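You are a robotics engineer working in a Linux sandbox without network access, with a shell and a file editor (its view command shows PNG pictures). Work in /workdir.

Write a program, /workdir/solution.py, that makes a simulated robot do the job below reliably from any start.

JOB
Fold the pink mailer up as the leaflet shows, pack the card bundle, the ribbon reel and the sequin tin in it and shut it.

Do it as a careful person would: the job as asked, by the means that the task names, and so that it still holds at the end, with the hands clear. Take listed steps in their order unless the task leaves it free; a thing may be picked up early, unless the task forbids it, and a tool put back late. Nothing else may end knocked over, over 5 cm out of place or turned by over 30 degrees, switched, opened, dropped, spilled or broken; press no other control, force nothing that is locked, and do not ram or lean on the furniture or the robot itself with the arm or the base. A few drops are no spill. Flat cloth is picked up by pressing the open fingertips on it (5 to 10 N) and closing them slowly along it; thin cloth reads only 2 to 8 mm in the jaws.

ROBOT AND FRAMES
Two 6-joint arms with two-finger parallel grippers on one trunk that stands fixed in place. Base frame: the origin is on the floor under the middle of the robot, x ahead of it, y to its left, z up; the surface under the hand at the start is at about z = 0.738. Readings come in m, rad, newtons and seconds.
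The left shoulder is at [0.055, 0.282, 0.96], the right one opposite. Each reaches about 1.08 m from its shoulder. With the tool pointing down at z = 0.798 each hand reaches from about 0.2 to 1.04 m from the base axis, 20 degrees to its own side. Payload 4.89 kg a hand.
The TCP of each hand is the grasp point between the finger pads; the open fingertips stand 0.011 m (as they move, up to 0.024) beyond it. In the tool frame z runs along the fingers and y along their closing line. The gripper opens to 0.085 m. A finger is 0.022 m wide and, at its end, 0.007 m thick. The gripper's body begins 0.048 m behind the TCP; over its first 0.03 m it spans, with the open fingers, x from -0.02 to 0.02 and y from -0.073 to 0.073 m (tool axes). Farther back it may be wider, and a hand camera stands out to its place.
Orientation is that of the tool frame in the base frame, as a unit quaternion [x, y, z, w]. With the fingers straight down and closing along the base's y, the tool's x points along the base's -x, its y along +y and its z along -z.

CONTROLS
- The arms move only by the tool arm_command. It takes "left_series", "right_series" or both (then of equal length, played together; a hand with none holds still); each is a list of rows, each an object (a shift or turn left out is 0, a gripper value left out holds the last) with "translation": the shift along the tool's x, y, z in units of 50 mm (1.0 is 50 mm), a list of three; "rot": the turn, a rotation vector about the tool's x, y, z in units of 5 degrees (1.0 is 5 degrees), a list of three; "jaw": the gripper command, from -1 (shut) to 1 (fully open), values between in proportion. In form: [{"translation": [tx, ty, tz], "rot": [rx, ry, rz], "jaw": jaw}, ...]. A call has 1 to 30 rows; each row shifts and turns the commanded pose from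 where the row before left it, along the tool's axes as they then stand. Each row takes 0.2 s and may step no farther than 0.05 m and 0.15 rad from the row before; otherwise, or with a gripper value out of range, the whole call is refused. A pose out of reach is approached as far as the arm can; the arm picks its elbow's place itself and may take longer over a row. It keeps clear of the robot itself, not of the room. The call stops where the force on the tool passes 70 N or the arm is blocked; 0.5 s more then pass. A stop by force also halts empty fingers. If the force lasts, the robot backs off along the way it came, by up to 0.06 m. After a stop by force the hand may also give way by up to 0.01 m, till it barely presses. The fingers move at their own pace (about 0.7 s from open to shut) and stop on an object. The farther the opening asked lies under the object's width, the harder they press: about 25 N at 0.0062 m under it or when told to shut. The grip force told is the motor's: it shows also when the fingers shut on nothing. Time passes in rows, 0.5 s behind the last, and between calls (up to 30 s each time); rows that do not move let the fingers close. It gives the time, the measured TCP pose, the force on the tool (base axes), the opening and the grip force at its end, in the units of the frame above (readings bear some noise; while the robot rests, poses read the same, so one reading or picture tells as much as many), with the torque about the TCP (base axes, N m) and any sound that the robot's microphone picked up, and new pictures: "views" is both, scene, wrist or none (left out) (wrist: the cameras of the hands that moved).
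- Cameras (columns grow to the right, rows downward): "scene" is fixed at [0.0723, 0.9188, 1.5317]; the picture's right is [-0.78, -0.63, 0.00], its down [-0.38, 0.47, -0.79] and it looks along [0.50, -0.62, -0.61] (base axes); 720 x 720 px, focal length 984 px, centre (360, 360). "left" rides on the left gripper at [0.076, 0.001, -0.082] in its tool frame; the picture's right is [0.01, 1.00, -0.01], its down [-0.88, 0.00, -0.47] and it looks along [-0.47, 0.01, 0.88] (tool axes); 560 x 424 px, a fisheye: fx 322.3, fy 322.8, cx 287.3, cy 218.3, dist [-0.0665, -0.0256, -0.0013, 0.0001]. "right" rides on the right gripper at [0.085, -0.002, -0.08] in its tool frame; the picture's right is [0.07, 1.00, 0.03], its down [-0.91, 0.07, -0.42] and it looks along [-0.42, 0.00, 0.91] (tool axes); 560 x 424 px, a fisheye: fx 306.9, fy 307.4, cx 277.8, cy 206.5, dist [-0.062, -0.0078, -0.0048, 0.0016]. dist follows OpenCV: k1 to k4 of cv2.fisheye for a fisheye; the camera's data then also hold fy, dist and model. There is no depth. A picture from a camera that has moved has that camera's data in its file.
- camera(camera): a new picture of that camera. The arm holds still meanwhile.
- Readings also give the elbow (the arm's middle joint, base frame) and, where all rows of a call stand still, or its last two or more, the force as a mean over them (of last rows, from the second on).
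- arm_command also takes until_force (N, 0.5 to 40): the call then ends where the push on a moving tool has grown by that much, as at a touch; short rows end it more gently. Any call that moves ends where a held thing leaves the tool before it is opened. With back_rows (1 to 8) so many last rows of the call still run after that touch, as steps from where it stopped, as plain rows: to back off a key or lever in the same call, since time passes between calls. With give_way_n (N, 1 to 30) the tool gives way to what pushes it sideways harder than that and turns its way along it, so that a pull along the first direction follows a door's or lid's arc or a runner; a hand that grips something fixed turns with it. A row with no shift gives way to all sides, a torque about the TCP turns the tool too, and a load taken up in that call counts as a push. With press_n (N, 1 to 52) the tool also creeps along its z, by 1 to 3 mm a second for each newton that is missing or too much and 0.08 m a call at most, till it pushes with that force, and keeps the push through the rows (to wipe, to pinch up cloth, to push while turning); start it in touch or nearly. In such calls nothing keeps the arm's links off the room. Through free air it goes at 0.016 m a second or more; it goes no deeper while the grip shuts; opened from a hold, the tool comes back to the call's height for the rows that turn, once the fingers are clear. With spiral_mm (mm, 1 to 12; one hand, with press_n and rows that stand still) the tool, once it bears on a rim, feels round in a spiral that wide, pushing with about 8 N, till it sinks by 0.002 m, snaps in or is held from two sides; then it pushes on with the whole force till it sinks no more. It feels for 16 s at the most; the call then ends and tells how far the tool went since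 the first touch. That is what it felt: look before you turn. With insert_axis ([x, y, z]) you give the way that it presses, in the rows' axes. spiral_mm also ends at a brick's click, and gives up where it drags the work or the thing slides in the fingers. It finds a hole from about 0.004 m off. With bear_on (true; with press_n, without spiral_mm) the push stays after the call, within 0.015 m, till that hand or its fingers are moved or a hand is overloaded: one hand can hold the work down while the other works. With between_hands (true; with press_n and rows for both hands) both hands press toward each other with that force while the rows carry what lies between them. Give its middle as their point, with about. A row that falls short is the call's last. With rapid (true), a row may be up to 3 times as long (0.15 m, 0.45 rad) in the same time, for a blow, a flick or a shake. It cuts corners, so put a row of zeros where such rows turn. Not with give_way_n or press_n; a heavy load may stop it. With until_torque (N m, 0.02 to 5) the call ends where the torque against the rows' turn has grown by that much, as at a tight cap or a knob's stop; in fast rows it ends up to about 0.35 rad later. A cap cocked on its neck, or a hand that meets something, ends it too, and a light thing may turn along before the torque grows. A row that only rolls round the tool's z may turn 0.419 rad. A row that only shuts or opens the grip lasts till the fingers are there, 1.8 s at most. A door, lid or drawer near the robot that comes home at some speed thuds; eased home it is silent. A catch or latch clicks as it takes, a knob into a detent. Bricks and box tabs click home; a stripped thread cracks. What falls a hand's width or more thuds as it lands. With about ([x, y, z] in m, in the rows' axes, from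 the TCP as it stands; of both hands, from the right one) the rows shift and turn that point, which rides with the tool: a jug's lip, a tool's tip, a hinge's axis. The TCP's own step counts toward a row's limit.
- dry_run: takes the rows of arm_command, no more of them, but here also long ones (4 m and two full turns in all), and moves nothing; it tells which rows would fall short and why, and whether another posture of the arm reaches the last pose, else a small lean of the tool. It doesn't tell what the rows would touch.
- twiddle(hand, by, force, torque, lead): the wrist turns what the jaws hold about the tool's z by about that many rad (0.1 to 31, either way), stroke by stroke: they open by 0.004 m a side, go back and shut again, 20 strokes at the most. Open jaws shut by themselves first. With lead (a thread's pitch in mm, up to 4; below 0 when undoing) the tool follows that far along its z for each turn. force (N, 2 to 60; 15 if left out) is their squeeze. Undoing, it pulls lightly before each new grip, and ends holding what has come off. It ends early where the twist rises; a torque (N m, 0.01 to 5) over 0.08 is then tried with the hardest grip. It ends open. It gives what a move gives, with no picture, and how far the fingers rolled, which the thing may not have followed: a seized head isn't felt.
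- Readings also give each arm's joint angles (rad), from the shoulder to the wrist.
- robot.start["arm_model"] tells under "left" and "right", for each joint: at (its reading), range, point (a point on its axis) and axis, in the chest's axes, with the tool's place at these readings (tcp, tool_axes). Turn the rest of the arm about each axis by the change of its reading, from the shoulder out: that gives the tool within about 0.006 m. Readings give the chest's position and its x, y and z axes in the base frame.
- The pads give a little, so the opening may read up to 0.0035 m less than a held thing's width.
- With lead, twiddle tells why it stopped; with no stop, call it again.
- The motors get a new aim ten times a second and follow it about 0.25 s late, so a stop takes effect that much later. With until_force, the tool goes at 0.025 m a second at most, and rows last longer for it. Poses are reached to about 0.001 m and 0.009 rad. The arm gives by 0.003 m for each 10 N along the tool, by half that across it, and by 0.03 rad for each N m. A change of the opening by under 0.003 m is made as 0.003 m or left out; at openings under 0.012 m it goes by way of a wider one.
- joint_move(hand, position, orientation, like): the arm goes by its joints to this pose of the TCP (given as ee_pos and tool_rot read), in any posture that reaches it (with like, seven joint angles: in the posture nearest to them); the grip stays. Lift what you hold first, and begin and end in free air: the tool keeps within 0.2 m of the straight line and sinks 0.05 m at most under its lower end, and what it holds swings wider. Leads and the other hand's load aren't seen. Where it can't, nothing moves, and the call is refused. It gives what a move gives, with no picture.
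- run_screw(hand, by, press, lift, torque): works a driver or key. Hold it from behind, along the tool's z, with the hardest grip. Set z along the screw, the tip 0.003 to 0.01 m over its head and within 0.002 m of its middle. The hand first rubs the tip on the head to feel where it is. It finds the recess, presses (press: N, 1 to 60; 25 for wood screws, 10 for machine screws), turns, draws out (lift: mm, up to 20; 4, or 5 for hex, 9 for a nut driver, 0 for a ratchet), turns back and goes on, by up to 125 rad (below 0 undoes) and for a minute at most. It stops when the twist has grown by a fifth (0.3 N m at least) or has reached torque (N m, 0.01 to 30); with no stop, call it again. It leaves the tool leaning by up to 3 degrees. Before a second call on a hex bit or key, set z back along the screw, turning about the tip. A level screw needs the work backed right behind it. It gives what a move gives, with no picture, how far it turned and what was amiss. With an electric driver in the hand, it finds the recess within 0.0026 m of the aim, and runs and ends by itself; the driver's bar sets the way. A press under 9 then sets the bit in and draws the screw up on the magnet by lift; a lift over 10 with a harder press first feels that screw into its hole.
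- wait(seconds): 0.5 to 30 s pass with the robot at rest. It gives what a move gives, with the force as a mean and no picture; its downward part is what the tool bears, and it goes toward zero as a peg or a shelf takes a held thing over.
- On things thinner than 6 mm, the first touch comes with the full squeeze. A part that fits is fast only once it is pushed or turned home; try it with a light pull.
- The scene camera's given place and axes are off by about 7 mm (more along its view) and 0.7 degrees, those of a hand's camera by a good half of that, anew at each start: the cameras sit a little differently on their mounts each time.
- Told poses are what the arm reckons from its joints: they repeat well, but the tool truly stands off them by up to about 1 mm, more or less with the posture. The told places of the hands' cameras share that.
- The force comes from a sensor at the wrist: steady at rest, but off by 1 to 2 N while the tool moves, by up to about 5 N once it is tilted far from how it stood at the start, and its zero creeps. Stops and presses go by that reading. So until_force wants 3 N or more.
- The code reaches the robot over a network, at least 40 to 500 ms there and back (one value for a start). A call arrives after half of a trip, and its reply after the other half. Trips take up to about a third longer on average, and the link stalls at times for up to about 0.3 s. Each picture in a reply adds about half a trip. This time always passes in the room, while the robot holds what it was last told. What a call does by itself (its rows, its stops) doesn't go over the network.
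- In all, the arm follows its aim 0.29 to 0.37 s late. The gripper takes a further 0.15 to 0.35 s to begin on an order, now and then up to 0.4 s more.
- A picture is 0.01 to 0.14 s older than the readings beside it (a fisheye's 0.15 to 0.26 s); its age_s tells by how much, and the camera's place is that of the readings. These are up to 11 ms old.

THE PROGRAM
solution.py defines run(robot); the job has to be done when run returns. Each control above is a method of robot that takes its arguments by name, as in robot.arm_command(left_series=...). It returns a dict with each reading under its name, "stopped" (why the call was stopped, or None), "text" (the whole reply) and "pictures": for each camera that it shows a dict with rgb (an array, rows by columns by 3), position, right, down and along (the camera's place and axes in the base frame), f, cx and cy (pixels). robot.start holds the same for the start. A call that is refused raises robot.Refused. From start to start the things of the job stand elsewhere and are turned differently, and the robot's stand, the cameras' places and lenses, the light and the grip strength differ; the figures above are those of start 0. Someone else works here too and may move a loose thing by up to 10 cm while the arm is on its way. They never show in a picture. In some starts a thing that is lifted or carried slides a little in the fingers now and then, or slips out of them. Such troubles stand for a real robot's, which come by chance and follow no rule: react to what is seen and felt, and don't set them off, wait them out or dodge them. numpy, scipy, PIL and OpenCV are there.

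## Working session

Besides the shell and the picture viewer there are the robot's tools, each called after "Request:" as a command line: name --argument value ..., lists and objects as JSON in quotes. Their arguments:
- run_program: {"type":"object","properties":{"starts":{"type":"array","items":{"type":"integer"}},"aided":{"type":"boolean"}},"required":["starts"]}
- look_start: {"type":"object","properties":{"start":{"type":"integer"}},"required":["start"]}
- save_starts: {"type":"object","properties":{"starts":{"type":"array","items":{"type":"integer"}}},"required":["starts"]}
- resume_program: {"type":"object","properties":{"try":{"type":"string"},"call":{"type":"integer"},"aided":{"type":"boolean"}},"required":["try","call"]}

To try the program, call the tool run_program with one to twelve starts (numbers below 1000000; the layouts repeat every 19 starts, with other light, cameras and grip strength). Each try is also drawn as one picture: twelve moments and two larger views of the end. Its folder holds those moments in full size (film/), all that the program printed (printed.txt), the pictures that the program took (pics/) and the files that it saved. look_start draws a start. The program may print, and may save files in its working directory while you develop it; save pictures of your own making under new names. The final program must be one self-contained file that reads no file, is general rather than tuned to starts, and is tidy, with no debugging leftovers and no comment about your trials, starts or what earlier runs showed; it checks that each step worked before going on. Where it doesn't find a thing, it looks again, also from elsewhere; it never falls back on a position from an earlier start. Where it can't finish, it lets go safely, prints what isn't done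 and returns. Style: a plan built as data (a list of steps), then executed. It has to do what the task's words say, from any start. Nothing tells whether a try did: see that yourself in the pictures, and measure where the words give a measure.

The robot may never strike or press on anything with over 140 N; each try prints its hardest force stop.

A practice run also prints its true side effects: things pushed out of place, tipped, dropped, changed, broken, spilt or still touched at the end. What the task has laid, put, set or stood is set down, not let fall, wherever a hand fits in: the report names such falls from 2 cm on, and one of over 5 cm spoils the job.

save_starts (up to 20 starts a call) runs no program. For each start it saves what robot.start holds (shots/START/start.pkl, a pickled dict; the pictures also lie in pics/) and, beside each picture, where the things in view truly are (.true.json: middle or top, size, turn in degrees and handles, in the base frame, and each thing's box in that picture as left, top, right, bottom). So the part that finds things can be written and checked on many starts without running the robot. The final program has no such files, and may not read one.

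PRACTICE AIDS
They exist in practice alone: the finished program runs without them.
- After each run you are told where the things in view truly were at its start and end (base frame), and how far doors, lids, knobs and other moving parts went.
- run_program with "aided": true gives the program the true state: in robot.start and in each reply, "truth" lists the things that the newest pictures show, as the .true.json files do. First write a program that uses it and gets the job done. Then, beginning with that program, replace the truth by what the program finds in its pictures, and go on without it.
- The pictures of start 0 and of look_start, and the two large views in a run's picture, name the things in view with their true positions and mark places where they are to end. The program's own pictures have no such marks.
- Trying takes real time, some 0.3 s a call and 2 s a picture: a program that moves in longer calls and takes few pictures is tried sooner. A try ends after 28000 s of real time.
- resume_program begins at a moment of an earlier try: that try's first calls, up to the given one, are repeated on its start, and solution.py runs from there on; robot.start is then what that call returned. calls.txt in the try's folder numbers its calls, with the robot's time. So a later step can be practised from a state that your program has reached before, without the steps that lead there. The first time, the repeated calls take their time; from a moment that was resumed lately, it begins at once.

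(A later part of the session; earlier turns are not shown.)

View /tmp/a.png

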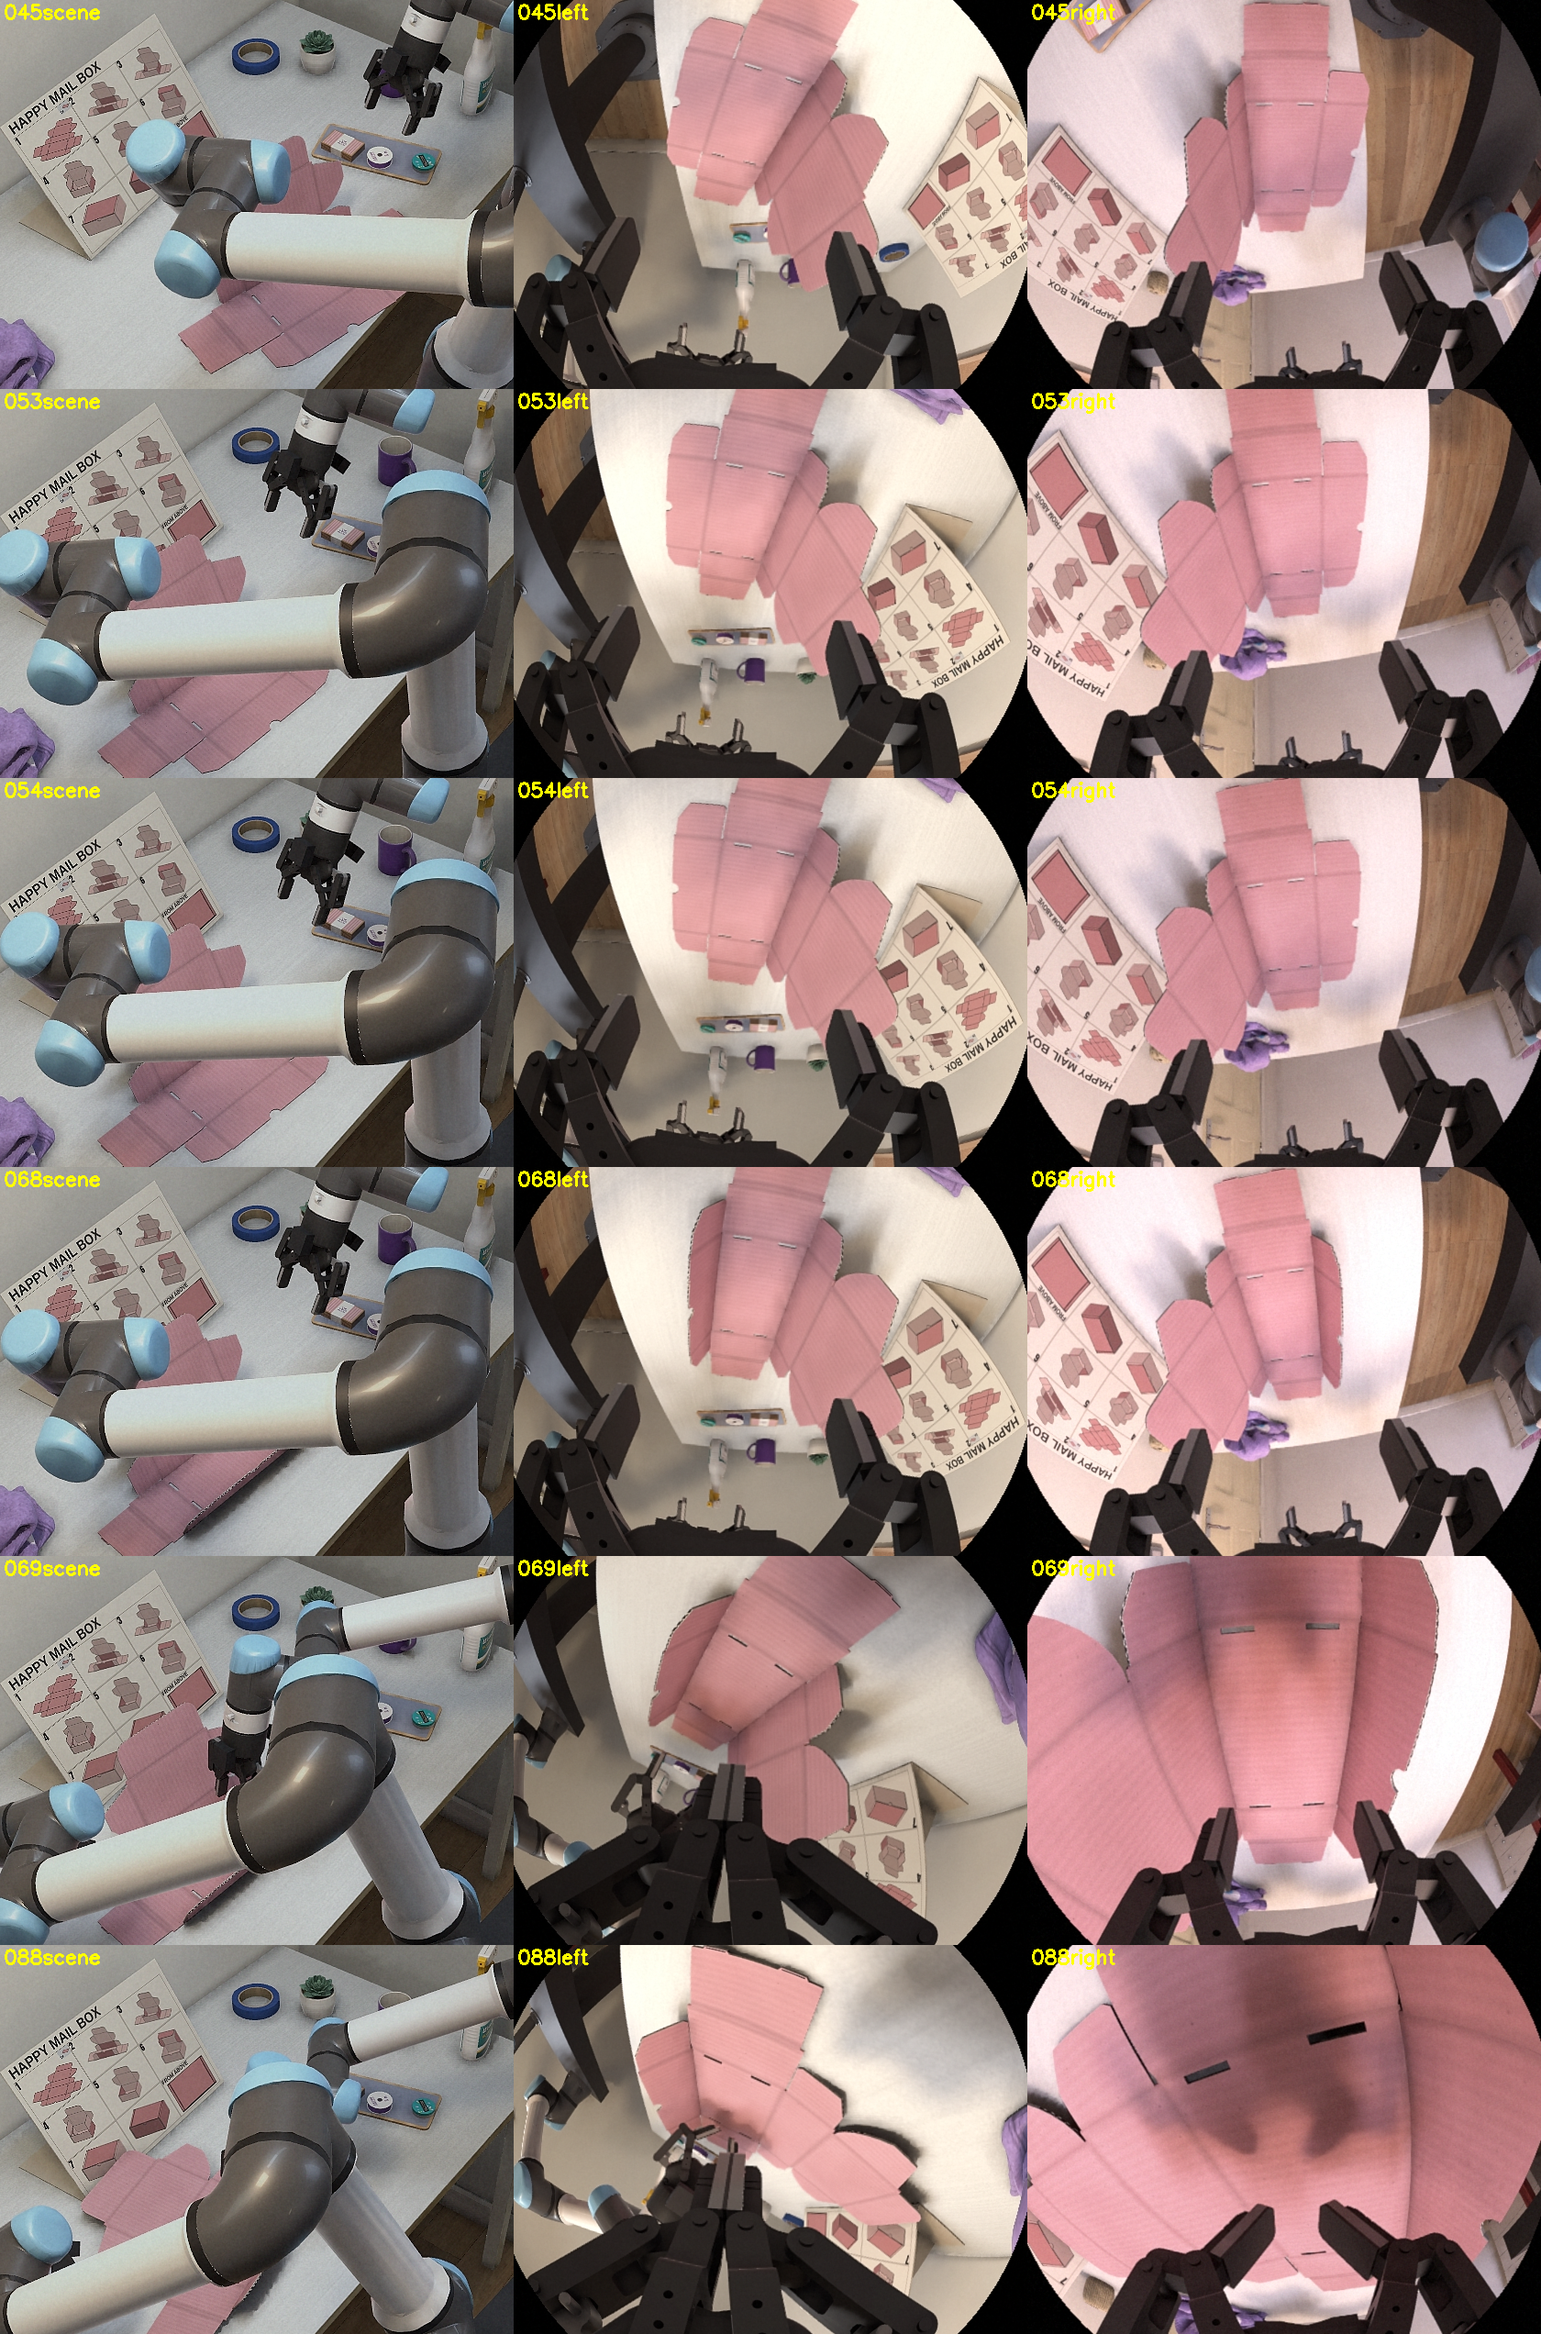

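```bash
cd /workdir && cat dev/peek.py; cat dev/build.py
```

```text
import numpy as np
def run(robot):
    r=robot.start
    print({k:np.round(v,3).tolist() for k,v in r.items() if k.endswith(('ee_pos','ft_force','opening'))}, r['stopped'])
    for c in ('scene','left','right'): robot.camera(camera=c)
#!/usr/bin/env python3
"""build.py final | build.py 'steps' [run call]"""
import sys,glob,os
os.chdir('/workdir')
src=''.join(open(f).read() for f in sorted(glob.glob('src/*.py')))
if sys.argv[1]!='final':
    state,n0=None,0
    if len(sys.argv)>2:
        n0=int(sys.argv[3]); state=open(glob.glob(f'runs/{sys.argv[2]}*/**/state_{n0}.txt',recursive=True)[0]).read()
    src+=f"\nATTEMPTS={os.environ.get('N','ATTEMPTS')}"+open('dev/hooks.py').read()+(open('dev/extra.py').read() if os.path.exists('dev/extra.py') else '')+f"\ndef run(robot):\n    return dev_run(robot,[{sys.argv[1]}],{state!r},{n0})\n"
compile(src,'solution.py','exec'); open('solution.py','w').write(src)
Vision wired in (h_plan has executor). build.py '*P(0)'; env N=attempts; dev/r = failures summary of newest run.
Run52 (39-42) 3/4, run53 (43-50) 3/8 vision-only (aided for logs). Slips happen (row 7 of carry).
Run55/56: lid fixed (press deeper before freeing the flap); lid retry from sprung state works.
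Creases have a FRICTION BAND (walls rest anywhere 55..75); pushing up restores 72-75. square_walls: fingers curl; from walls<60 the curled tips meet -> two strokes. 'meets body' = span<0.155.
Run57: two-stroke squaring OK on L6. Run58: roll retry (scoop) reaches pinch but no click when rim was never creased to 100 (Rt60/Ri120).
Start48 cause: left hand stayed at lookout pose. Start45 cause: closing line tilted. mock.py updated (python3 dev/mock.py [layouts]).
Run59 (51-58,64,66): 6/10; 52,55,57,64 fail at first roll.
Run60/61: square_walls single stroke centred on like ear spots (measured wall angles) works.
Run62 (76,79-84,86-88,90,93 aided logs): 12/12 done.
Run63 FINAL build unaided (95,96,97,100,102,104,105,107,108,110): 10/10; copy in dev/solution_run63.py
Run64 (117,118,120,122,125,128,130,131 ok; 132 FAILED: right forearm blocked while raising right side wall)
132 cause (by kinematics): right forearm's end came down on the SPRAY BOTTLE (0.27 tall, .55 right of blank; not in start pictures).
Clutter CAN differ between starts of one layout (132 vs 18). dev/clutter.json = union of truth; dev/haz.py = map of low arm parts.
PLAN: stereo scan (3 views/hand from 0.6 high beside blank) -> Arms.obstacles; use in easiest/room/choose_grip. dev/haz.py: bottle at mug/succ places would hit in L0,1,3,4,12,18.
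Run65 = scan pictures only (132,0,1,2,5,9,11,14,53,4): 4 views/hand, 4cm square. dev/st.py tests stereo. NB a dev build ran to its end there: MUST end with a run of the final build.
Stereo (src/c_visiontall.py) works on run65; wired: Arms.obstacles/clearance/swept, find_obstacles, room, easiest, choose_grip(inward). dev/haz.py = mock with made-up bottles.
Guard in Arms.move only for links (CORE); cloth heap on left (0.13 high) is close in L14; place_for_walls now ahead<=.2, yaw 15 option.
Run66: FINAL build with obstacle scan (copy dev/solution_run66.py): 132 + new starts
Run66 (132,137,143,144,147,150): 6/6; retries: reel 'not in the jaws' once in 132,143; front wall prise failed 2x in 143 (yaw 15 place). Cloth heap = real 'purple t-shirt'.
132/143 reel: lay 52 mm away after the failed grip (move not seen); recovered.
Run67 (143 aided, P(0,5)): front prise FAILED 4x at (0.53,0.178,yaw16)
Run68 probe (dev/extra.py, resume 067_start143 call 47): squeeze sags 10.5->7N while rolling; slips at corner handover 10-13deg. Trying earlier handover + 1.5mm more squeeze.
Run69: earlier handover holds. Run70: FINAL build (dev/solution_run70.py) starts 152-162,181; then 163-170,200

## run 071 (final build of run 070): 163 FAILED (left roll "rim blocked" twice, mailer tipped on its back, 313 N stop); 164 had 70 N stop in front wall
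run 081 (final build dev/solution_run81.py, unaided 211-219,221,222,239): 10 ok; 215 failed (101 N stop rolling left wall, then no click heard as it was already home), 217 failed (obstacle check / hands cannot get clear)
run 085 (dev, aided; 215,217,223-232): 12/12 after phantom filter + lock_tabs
```

View /workdir/runs/086_start237/film/07_239s.png

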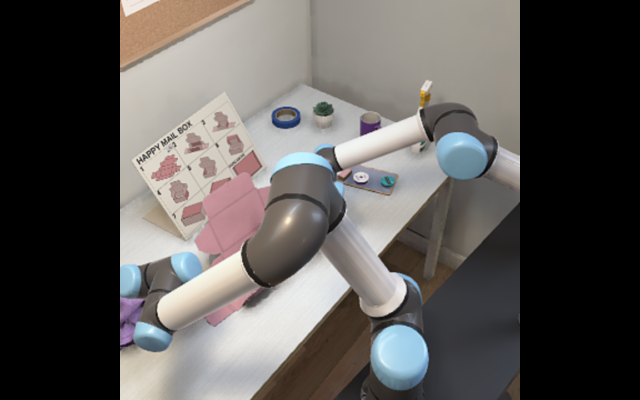

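```bash
cd /workdir && cp dev/peek.py solution.py
```

```text
(no output)
```

Request:
resume_program --try "086_start237" --call 62 --aided true

```text
start 237: the simulator could not run this start; take another
```

Request:
resume_program --try "086_start237" --call 61

```text
start 237: the program ran to its end; ended at 242 s after 3 calls; force stops 0; side effects: hm mailer is still touched; hm mailer front is still touched; hm mailer back is still touched; picture: runs/088_start237/film.png
truly, at the start (base frame, m): pink mailer middle [0.516, 0.183, 0.75], turned -123.0 degrees; card bundle middle [0.715, -0.134, 0.764], turned -173.0 degrees; pink mailer inside top [0.52, 0.181, 0.752], turned -123.0 degrees; ribbon reel middle [0.633, -0.157, 0.763], turned -31.0 degrees; sequin tin middle [0.554, -0.205, 0.762], turned 148.0 degrees; spray bottle middle [0.6, -0.451, 0.883], turned -71.0 degrees; gift board middle [0.654, -0.173, 0.752], turned -69.0 degrees; pink mailer front wall middle [0.439, 0.234, 0.75], turned to 0.0 degrees (shut 90.0, open 0.0); pink mailer left front ear middle [0.509, 0.339, 0.75], turned to -0.0 degrees (shut 90.0, open 0.0); pink mailer left outer wall middle [0.592, 0.299, 0.75], turned to -0.0 degrees (shut 90.0, open 0.0); mug middle [0.752, -0.367, 0.794], turned 167.0 degrees; pink mailer left wall top middle [0.614, 0.331, 0.75], turned to 0.0 degrees (shut 90.0, open 0.0); pink mailer back wall middle [0.594, 0.132, 0.75], turned to -0.0 degrees (shut 90.0, open 0.0); pink mailer left back ear middle [0.662, 0.238, 0.75], turned to 0.0 degrees (shut 90.0, open 0.0); pink mailer left inner wall middle [0.634, 0.363, 0.75], turned to 0.0 degrees (shut 90.0, open 0.0); pink mailer right front ear middle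 [0.37, 0.128, 0.75], turned to -0.0 degrees (shut 90.0, open 0.0)
truly, at the end (base frame, m): pink mailer middle [0.606, 0.309, 0.75], turned -90.0 degrees; card bundle middle [0.715, -0.134, 0.764], turned -173.0 degrees; pink mailer inside top [0.61, 0.309, 0.752], turned -90.0 degrees; ribbon reel middle [0.633, -0.157, 0.763], turned -31.0 degrees; sequin tin middle [0.554, -0.205, 0.762], turned 148.0 degrees; pink mailer left inner wall middle [0.607, 0.524, 0.75], turned to -0.0 degrees (shut 90.0, open 0.0); pink mailer back wall middle [0.686, 0.309, 0.778], turned to 52.3 degrees (shut 90.0, open 0.0); pink mailer front wall middle [0.528, 0.309, 0.779], turned to 54.8 degrees (shut 90.0, open 0.0); pink mailer left wall top middle [0.607, 0.486, 0.75], turned to 0.1 degrees (shut 90.0, open 0.0); pink mailer right outer wall middle [0.606, 0.17, 0.75], turned to 0.0 degrees (shut 90.0, open 0.0); pink mailer left outer wall middle [0.607, 0.448, 0.75], turned to 0.0 degrees (shut 90.0, open 0.0); pink mailer right back ear middle [0.685, 0.183, 0.777], turned to -0.7 degrees (shut 90.0, open 0.0); pink mailer right front ear middle [0.529, 0.183, 0.778], turned to 0.7 degrees (shut 90.0, open 0.0); pink mailer left front ear middle [0.529, 0.435, 0.778], turned to 0.0 degrees (shut 90.0, open 0.0); pink mailer left back ear middle [0.686, 0.435, 0.777], turned to -0.7 degrees (shut 90.0, open 0.0); pink mailer left lid wing middle [0.742, 0.427, 0.851], turned to 0.0 degrees (shut 90.0, open 0.0)
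truly, parts that move: pink mailer front wall turns from 90 (shut) to 0 (open) degrees: 0 at the start, 0 to 115 on the way, 54.8 at the end; pink mailer left front ear turns from 90 (shut) to 0 (open) degrees: -0 at the start, -0 to -0 on the way, 0 at the end; pink mailer left outer wall turns from 90 (shut) to 0 (open) degrees: -0 at the start, -0 to 0.1 on the way, 0 at the end; pink mailer left wall top turns from 90 (shut) to 0 (open) degrees: 0 at the start, 0 to 0.1 on the way, 0.1 at the end; pink mailer back wall turns from 90 (shut) to 0 (open) degrees: -0 at the start, -0 to 134.8 on the way, 52.3 at the end; pink mailer left back ear turns from 90 (shut) to 0 (open) degrees: 0 at the start, -0.7 to 0 on the way, -0.7 at the end; pink mailer left inner wall turns from 90 (shut) to 0 (open) degrees: 0 at the start, 0 to 0 on the way, -0 at the end; pink mailer right front ear turns from 90 (shut) to 0 (open) degrees: -0 at the start, -0 to 0.7 on the way, 0.7 at the end
{'left_ee_pos': [0.607, 0.527, 0.838], 'left_ft_force': [-0.1, -0.5, -0.2], 'left_opening': 0.0, 'right_ee_pos': [0.607, 0.276, 0.746], 'right_ft_force': [-1.7, -0.1, 27.0], 'right_opening': 0.068} None
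```

```bash
cd /workdir && cat dev/l dev/r; cat dev/hooks.py | head -90; ls runs | grep -E 'start(9|28|47|66|85|104|123|142|161|180|199|218|237)$'
```

```text
#!/bin/bash
# l [start] [grep pattern] : log of the newest run of that start
d=$(ls -d /workdir/runs/*_start${1:-*} | tail -1); echo $d; grep -E "${2:-.}" $(find $d -name log.txt)
#!/bin/bash
# r [run]: failures and end state of each try of the newest run
r=${1:-$(ls /workdir/runs | tail -1 | cut -d_ -f1)}; for d in $(ls -dv /workdir/runs/${r}_*); do echo "# $(basename $d) (L$(( ${d##*start} % 19 ))) $(grep -h '^== end' $d/log.txt | sed -E 's/ (F|B|[LR](fe|be|o|t|i|w))=(8[6-9]|9[0-7])//g; s/== end//')"; grep -hE "^FAILED|Error" $d/log.txt | cut -c1-${2:-150}; done


# ===== development hooks =====
import builtins, time as _time, pickle as _pickle, base64 as _b64, traceback as _tb, sys as _sys
def log(*a):
    with open('log.txt','a') as f: builtins.print(*a,file=f)
class Spy:
    def __init__(s,robot,n0):
        s.r=robot; s.start=robot.start; s.Refused=robot.Refused; s.n=n0; s.T={}; s.job=None; s.old={}; s.note(robot.start); s.verbose=True; s.step=''
    def note(s,r):
        new={t['name'].replace('pink mailer','').strip():t for t in r.get('truth',[])}
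        s.T.update(new)
        if s.job and s.job.mailer:
            for w,sg in (('back',1),('front',-1)):
                ax=[s.job.mailer.axes.T@new[k]['axis'] for k in ('left '+w+' ear','right '+w+' ear') if k in new]
                if w+' wall' not in new and ax and w+' wall' in s.T:
                    a=sum(x*np.sign(x[2]+1e-9) for x in ax); s.T[w+' wall']=dict(s.T[w+' wall'],now=float(np.degrees(np.arctan2(a[2],sg*a[0])))%180 if a[2]>.05 else 0)
    def joints(s,every=False):
        ab={'front wall':'F','back wall':'B','lid':'lid','tuck flap':'tuck'}
        for sd in ('left','right'):
            for k,v in (('front ear','fe'),('back ear','be'),('outer wall','o'),('wall top','t'),('inner wall','i'),('lid wing','w')): ab[sd+' '+k]=sd[0].upper()+v
        out=[]
        for k,v in ab.items():
            if k in s.T and (abs(s.T[k]['now']-s.old.get(k,0))>=1.5 or every and abs(s.T[k]['now'])>1): out.append(f"{v}={s.T[k]['now']:.0f}"); s.old[k]=s.T[k]['now']
        if '' in s.T and s.job and s.job.mailer:
            m=s.T['']; M=s.job.mailer; d=M.local(m['centre'])*1000; st=np.array([*d,wrapped(m['yaw']+90-M.yaw),m['tilt']])
            if every or np.abs(st-s.old.get('',0)).max()>1.3: out.append(f"|box({d[0]:.0f},{d[1]:.0f},{d[2]:.0f}) y{st[3]:.0f} t{m['tilt']}"); s.old['']=st
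        return ' '.join(out)
    def __getattr__(s,name):
        f=getattr(s.r,name)
        def call(**k):
            r=f(**k); s.n+=1; s.note(r)
            if r.get('pictures'):
                with open('seen.txt','a') as g: builtins.print(_b64.b64encode(_pickle.dumps(dict(n=s.n,step=s.step,model=freeze(s.job.mailer),T=s.T,fresh=[t['name'] for t in r.get('truth',[])],open={h:r.get(h+'_opening') for h in HAND.values()}))).decode(),file=g)
            fr=_sys._getframe(1)
            while 'self' in fr.f_locals: fr=fr.f_back
            o=f"{s.n} {fr.f_code.co_name[:12]}:{fr.f_lineno-fr.f_code.co_firstlineno} "
            for sd,h in HAND.items():
                if (h+'_series' in k or name=='wait') and s.job and s.job.mailer:
                    A=s.job.mailer.axes; F=A.T@r[h+'_ft_force']; e=A.T@(r[h+'_ee_pos']-s.job.arms.aim[sd].at)*1000
                    o+=f"{h[0]}"+(f" F({F[0]:.0f},{F[1]:.0f},{F[2]:.0f})" if np.abs(F).max()>1.8 else '')+(f" e({e[0]:.0f},{e[1]:.0f},{e[2]:.0f})" if np.abs(e).max()>1.5 else '')+(f" o{r[h+'_opening']*1000:.1f}" if r[h+'_opening']>0.0002 else '')+"; "
                elif s.job and s.job.mailer and name!='camera' and np.abs(r[h+'_ft_force']).max()>6:
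                    A=s.job.mailer.axes; F=A.T@r[h+'_ft_force']; d=A.T@np.subtract(r[h+'_ee_pos'],s.job.arms.reply[h+'_ee_pos'])*1000
                    if np.abs(F-s.old.get(h,0)).max()>2.5 or np.abs(d).max()>1: o+=f"[{h[0]} F({F[0]:.0f},{F[1]:.0f},{F[2]:.0f})"+(f" d({d[0]:.0f},{d[1]:.0f},{d[2]:.0f})" if np.abs(d).max()>1 else '')+"] "; s.old[h]=F
            extra=[l for l in r['text'].split('\n') if l and not l.startswith(('time','left_','right_','chest','left joints','right joints')) and 'picture' not in l and 'camera' not in l]
            extra=['touch' if 'as much as was asked' in e else 'LEFT-TOOL' if 'left the tool' in e else e[:130] for e in extra]
            if s.verbose or [e for e in extra if e!='touch']: log(o+s.joints(),*extra)
            return r
        return call
def snap(job,*cams):
    for c in cams or ('scene',): job.arms.robot.camera(camera=c)
NAMES={FRONT:'front wall',BACK:'back wall',LID:'lid',TUCK:'tuck flap',**{(k,sd):h+' '+n for sd,h in HAND.items() for k,n in (('front ear','front ear'),('back ear','back ear'),('outer','outer wall'),('rim','wall top'),('inner','inner wall'),('wing','lid wing'))}}
def watch(spy):
    G=globals(); _measure,_fit,_has_moved,_fit_gift,_let_go,_attempt=measure,fit_mailer,has_moved,fit_gift,let_go,attempt; last={}
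    def w_fit(*a,**k):
        r=_fit(*a,**k); last['n']=r[1]
        if k.get('survey') and '' in spy.T: log('  survey',r[1],np.round(1000*np.subtract([r[0].length,r[0].width],spy.T['']['size'][:2]),1))
        return r
    def w_measure(m,views,worked=()):
        f=_measure(m,views,worked); T=spy.T
        log('  seen',last['n'],*([f"{NAMES[p]}={f.folds[p]:.0f}/{T.get(NAMES[p],{}).get('now',np.nan):.0f}" for p in f.folds if p in worked or NAMES[p] in T and abs(T[NAMES[p]]['now']-f.folds[p])>6 and f.springy(p)] if f else ['NONE']))
        return f
    def w_moved(m,views):
        for k in GIFTS:
            p=spy.job.arms.pose(spy.job.gift_side)
            if k in spy.step: log('  inhand',np.round(1000*(spy.T[k]['centre']-p.at)@p.axes),spy.T[k].get('tilt'))
        f=settle(m,views); d=np.linalg.norm(f.origin-m.origin); q=overlap(m,views)/max(1,overlap(f,views))
        if q<.9: log(f'  moved? {d*1000:.0f}mm {q:.2f}')
        return _has_moved(m,views) if d>.008 else False
    def w_gift(g,*a):
        f=_fit_gift(g,*a); t=spy.T.get(g.name)
        log('  gift',g.name,f and t and np.round(1000*np.array([*(f.top-t['centre'])[:2],f.width-t['size'][1]]),1)); return f
    def w_let_go(job):
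        log('TROUBLE',repr(_sys.exc_info()[1]),spy.joints(True),gift_log(job)); snap(job,'scene','left','right'); _let_go(job)
    def w_attempt(job,step):
        spy.step=step.act.__name__+str(step.args); log('==',step.act.__name__,*step.args,f"t={job.arms.reply['time']:.0f} call={spy.n}",spy.joints(True),gift_log(job))
        try: _attempt(job,step)
        except Failed as e: log('FAILED',spy.step,f'call={spy.n}',str(e)[:100]); raise
        finally: save_state(job)
    G.update(measure=w_measure,fit_mailer=w_fit,has_moved=w_moved,fit_gift=w_gift,let_go=w_let_go,attempt=w_attempt)
def gift_log(job):
    T=job.arms.robot.T
    return ' '.join(f"{k[:4]}{np.round(job.mailer.local(T[k]['centre'])*1000).astype(int).tolist()}t{T[k].get('tilt')}" for k in (BUNDLE,REEL,TIN) if k in T and job.mailer and abs(job.mailer.local(T[k]['centre'])[1])<.15)
def P(a,b=None): return PLAN[a:b]
def dev_run(robot,steps,state=None,n0=0,verbose=True):
    spy=Spy(robot,n0); spy.verbose=verbose; job=Job(Arms(spy),{} if state else {k:Camera(p) for k,p in robot.start['pictures'].items()}); spy.job=job; t0=_time.time(); watch(spy)
    if state:
        d=_pickle.loads(_b64.b64decode(state)); job.arms.aim={k:Pose(*v) for k,v in d.pop('aim').items()}
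        spy.T={**d.pop('T'),**spy.T}
        for k,v in d.items(): setattr(job,k,thaw(v))
037_start9
053_start47
059_start66
063_start104
065_start9
070_start161
081_start218
086_start237
088_start237
```

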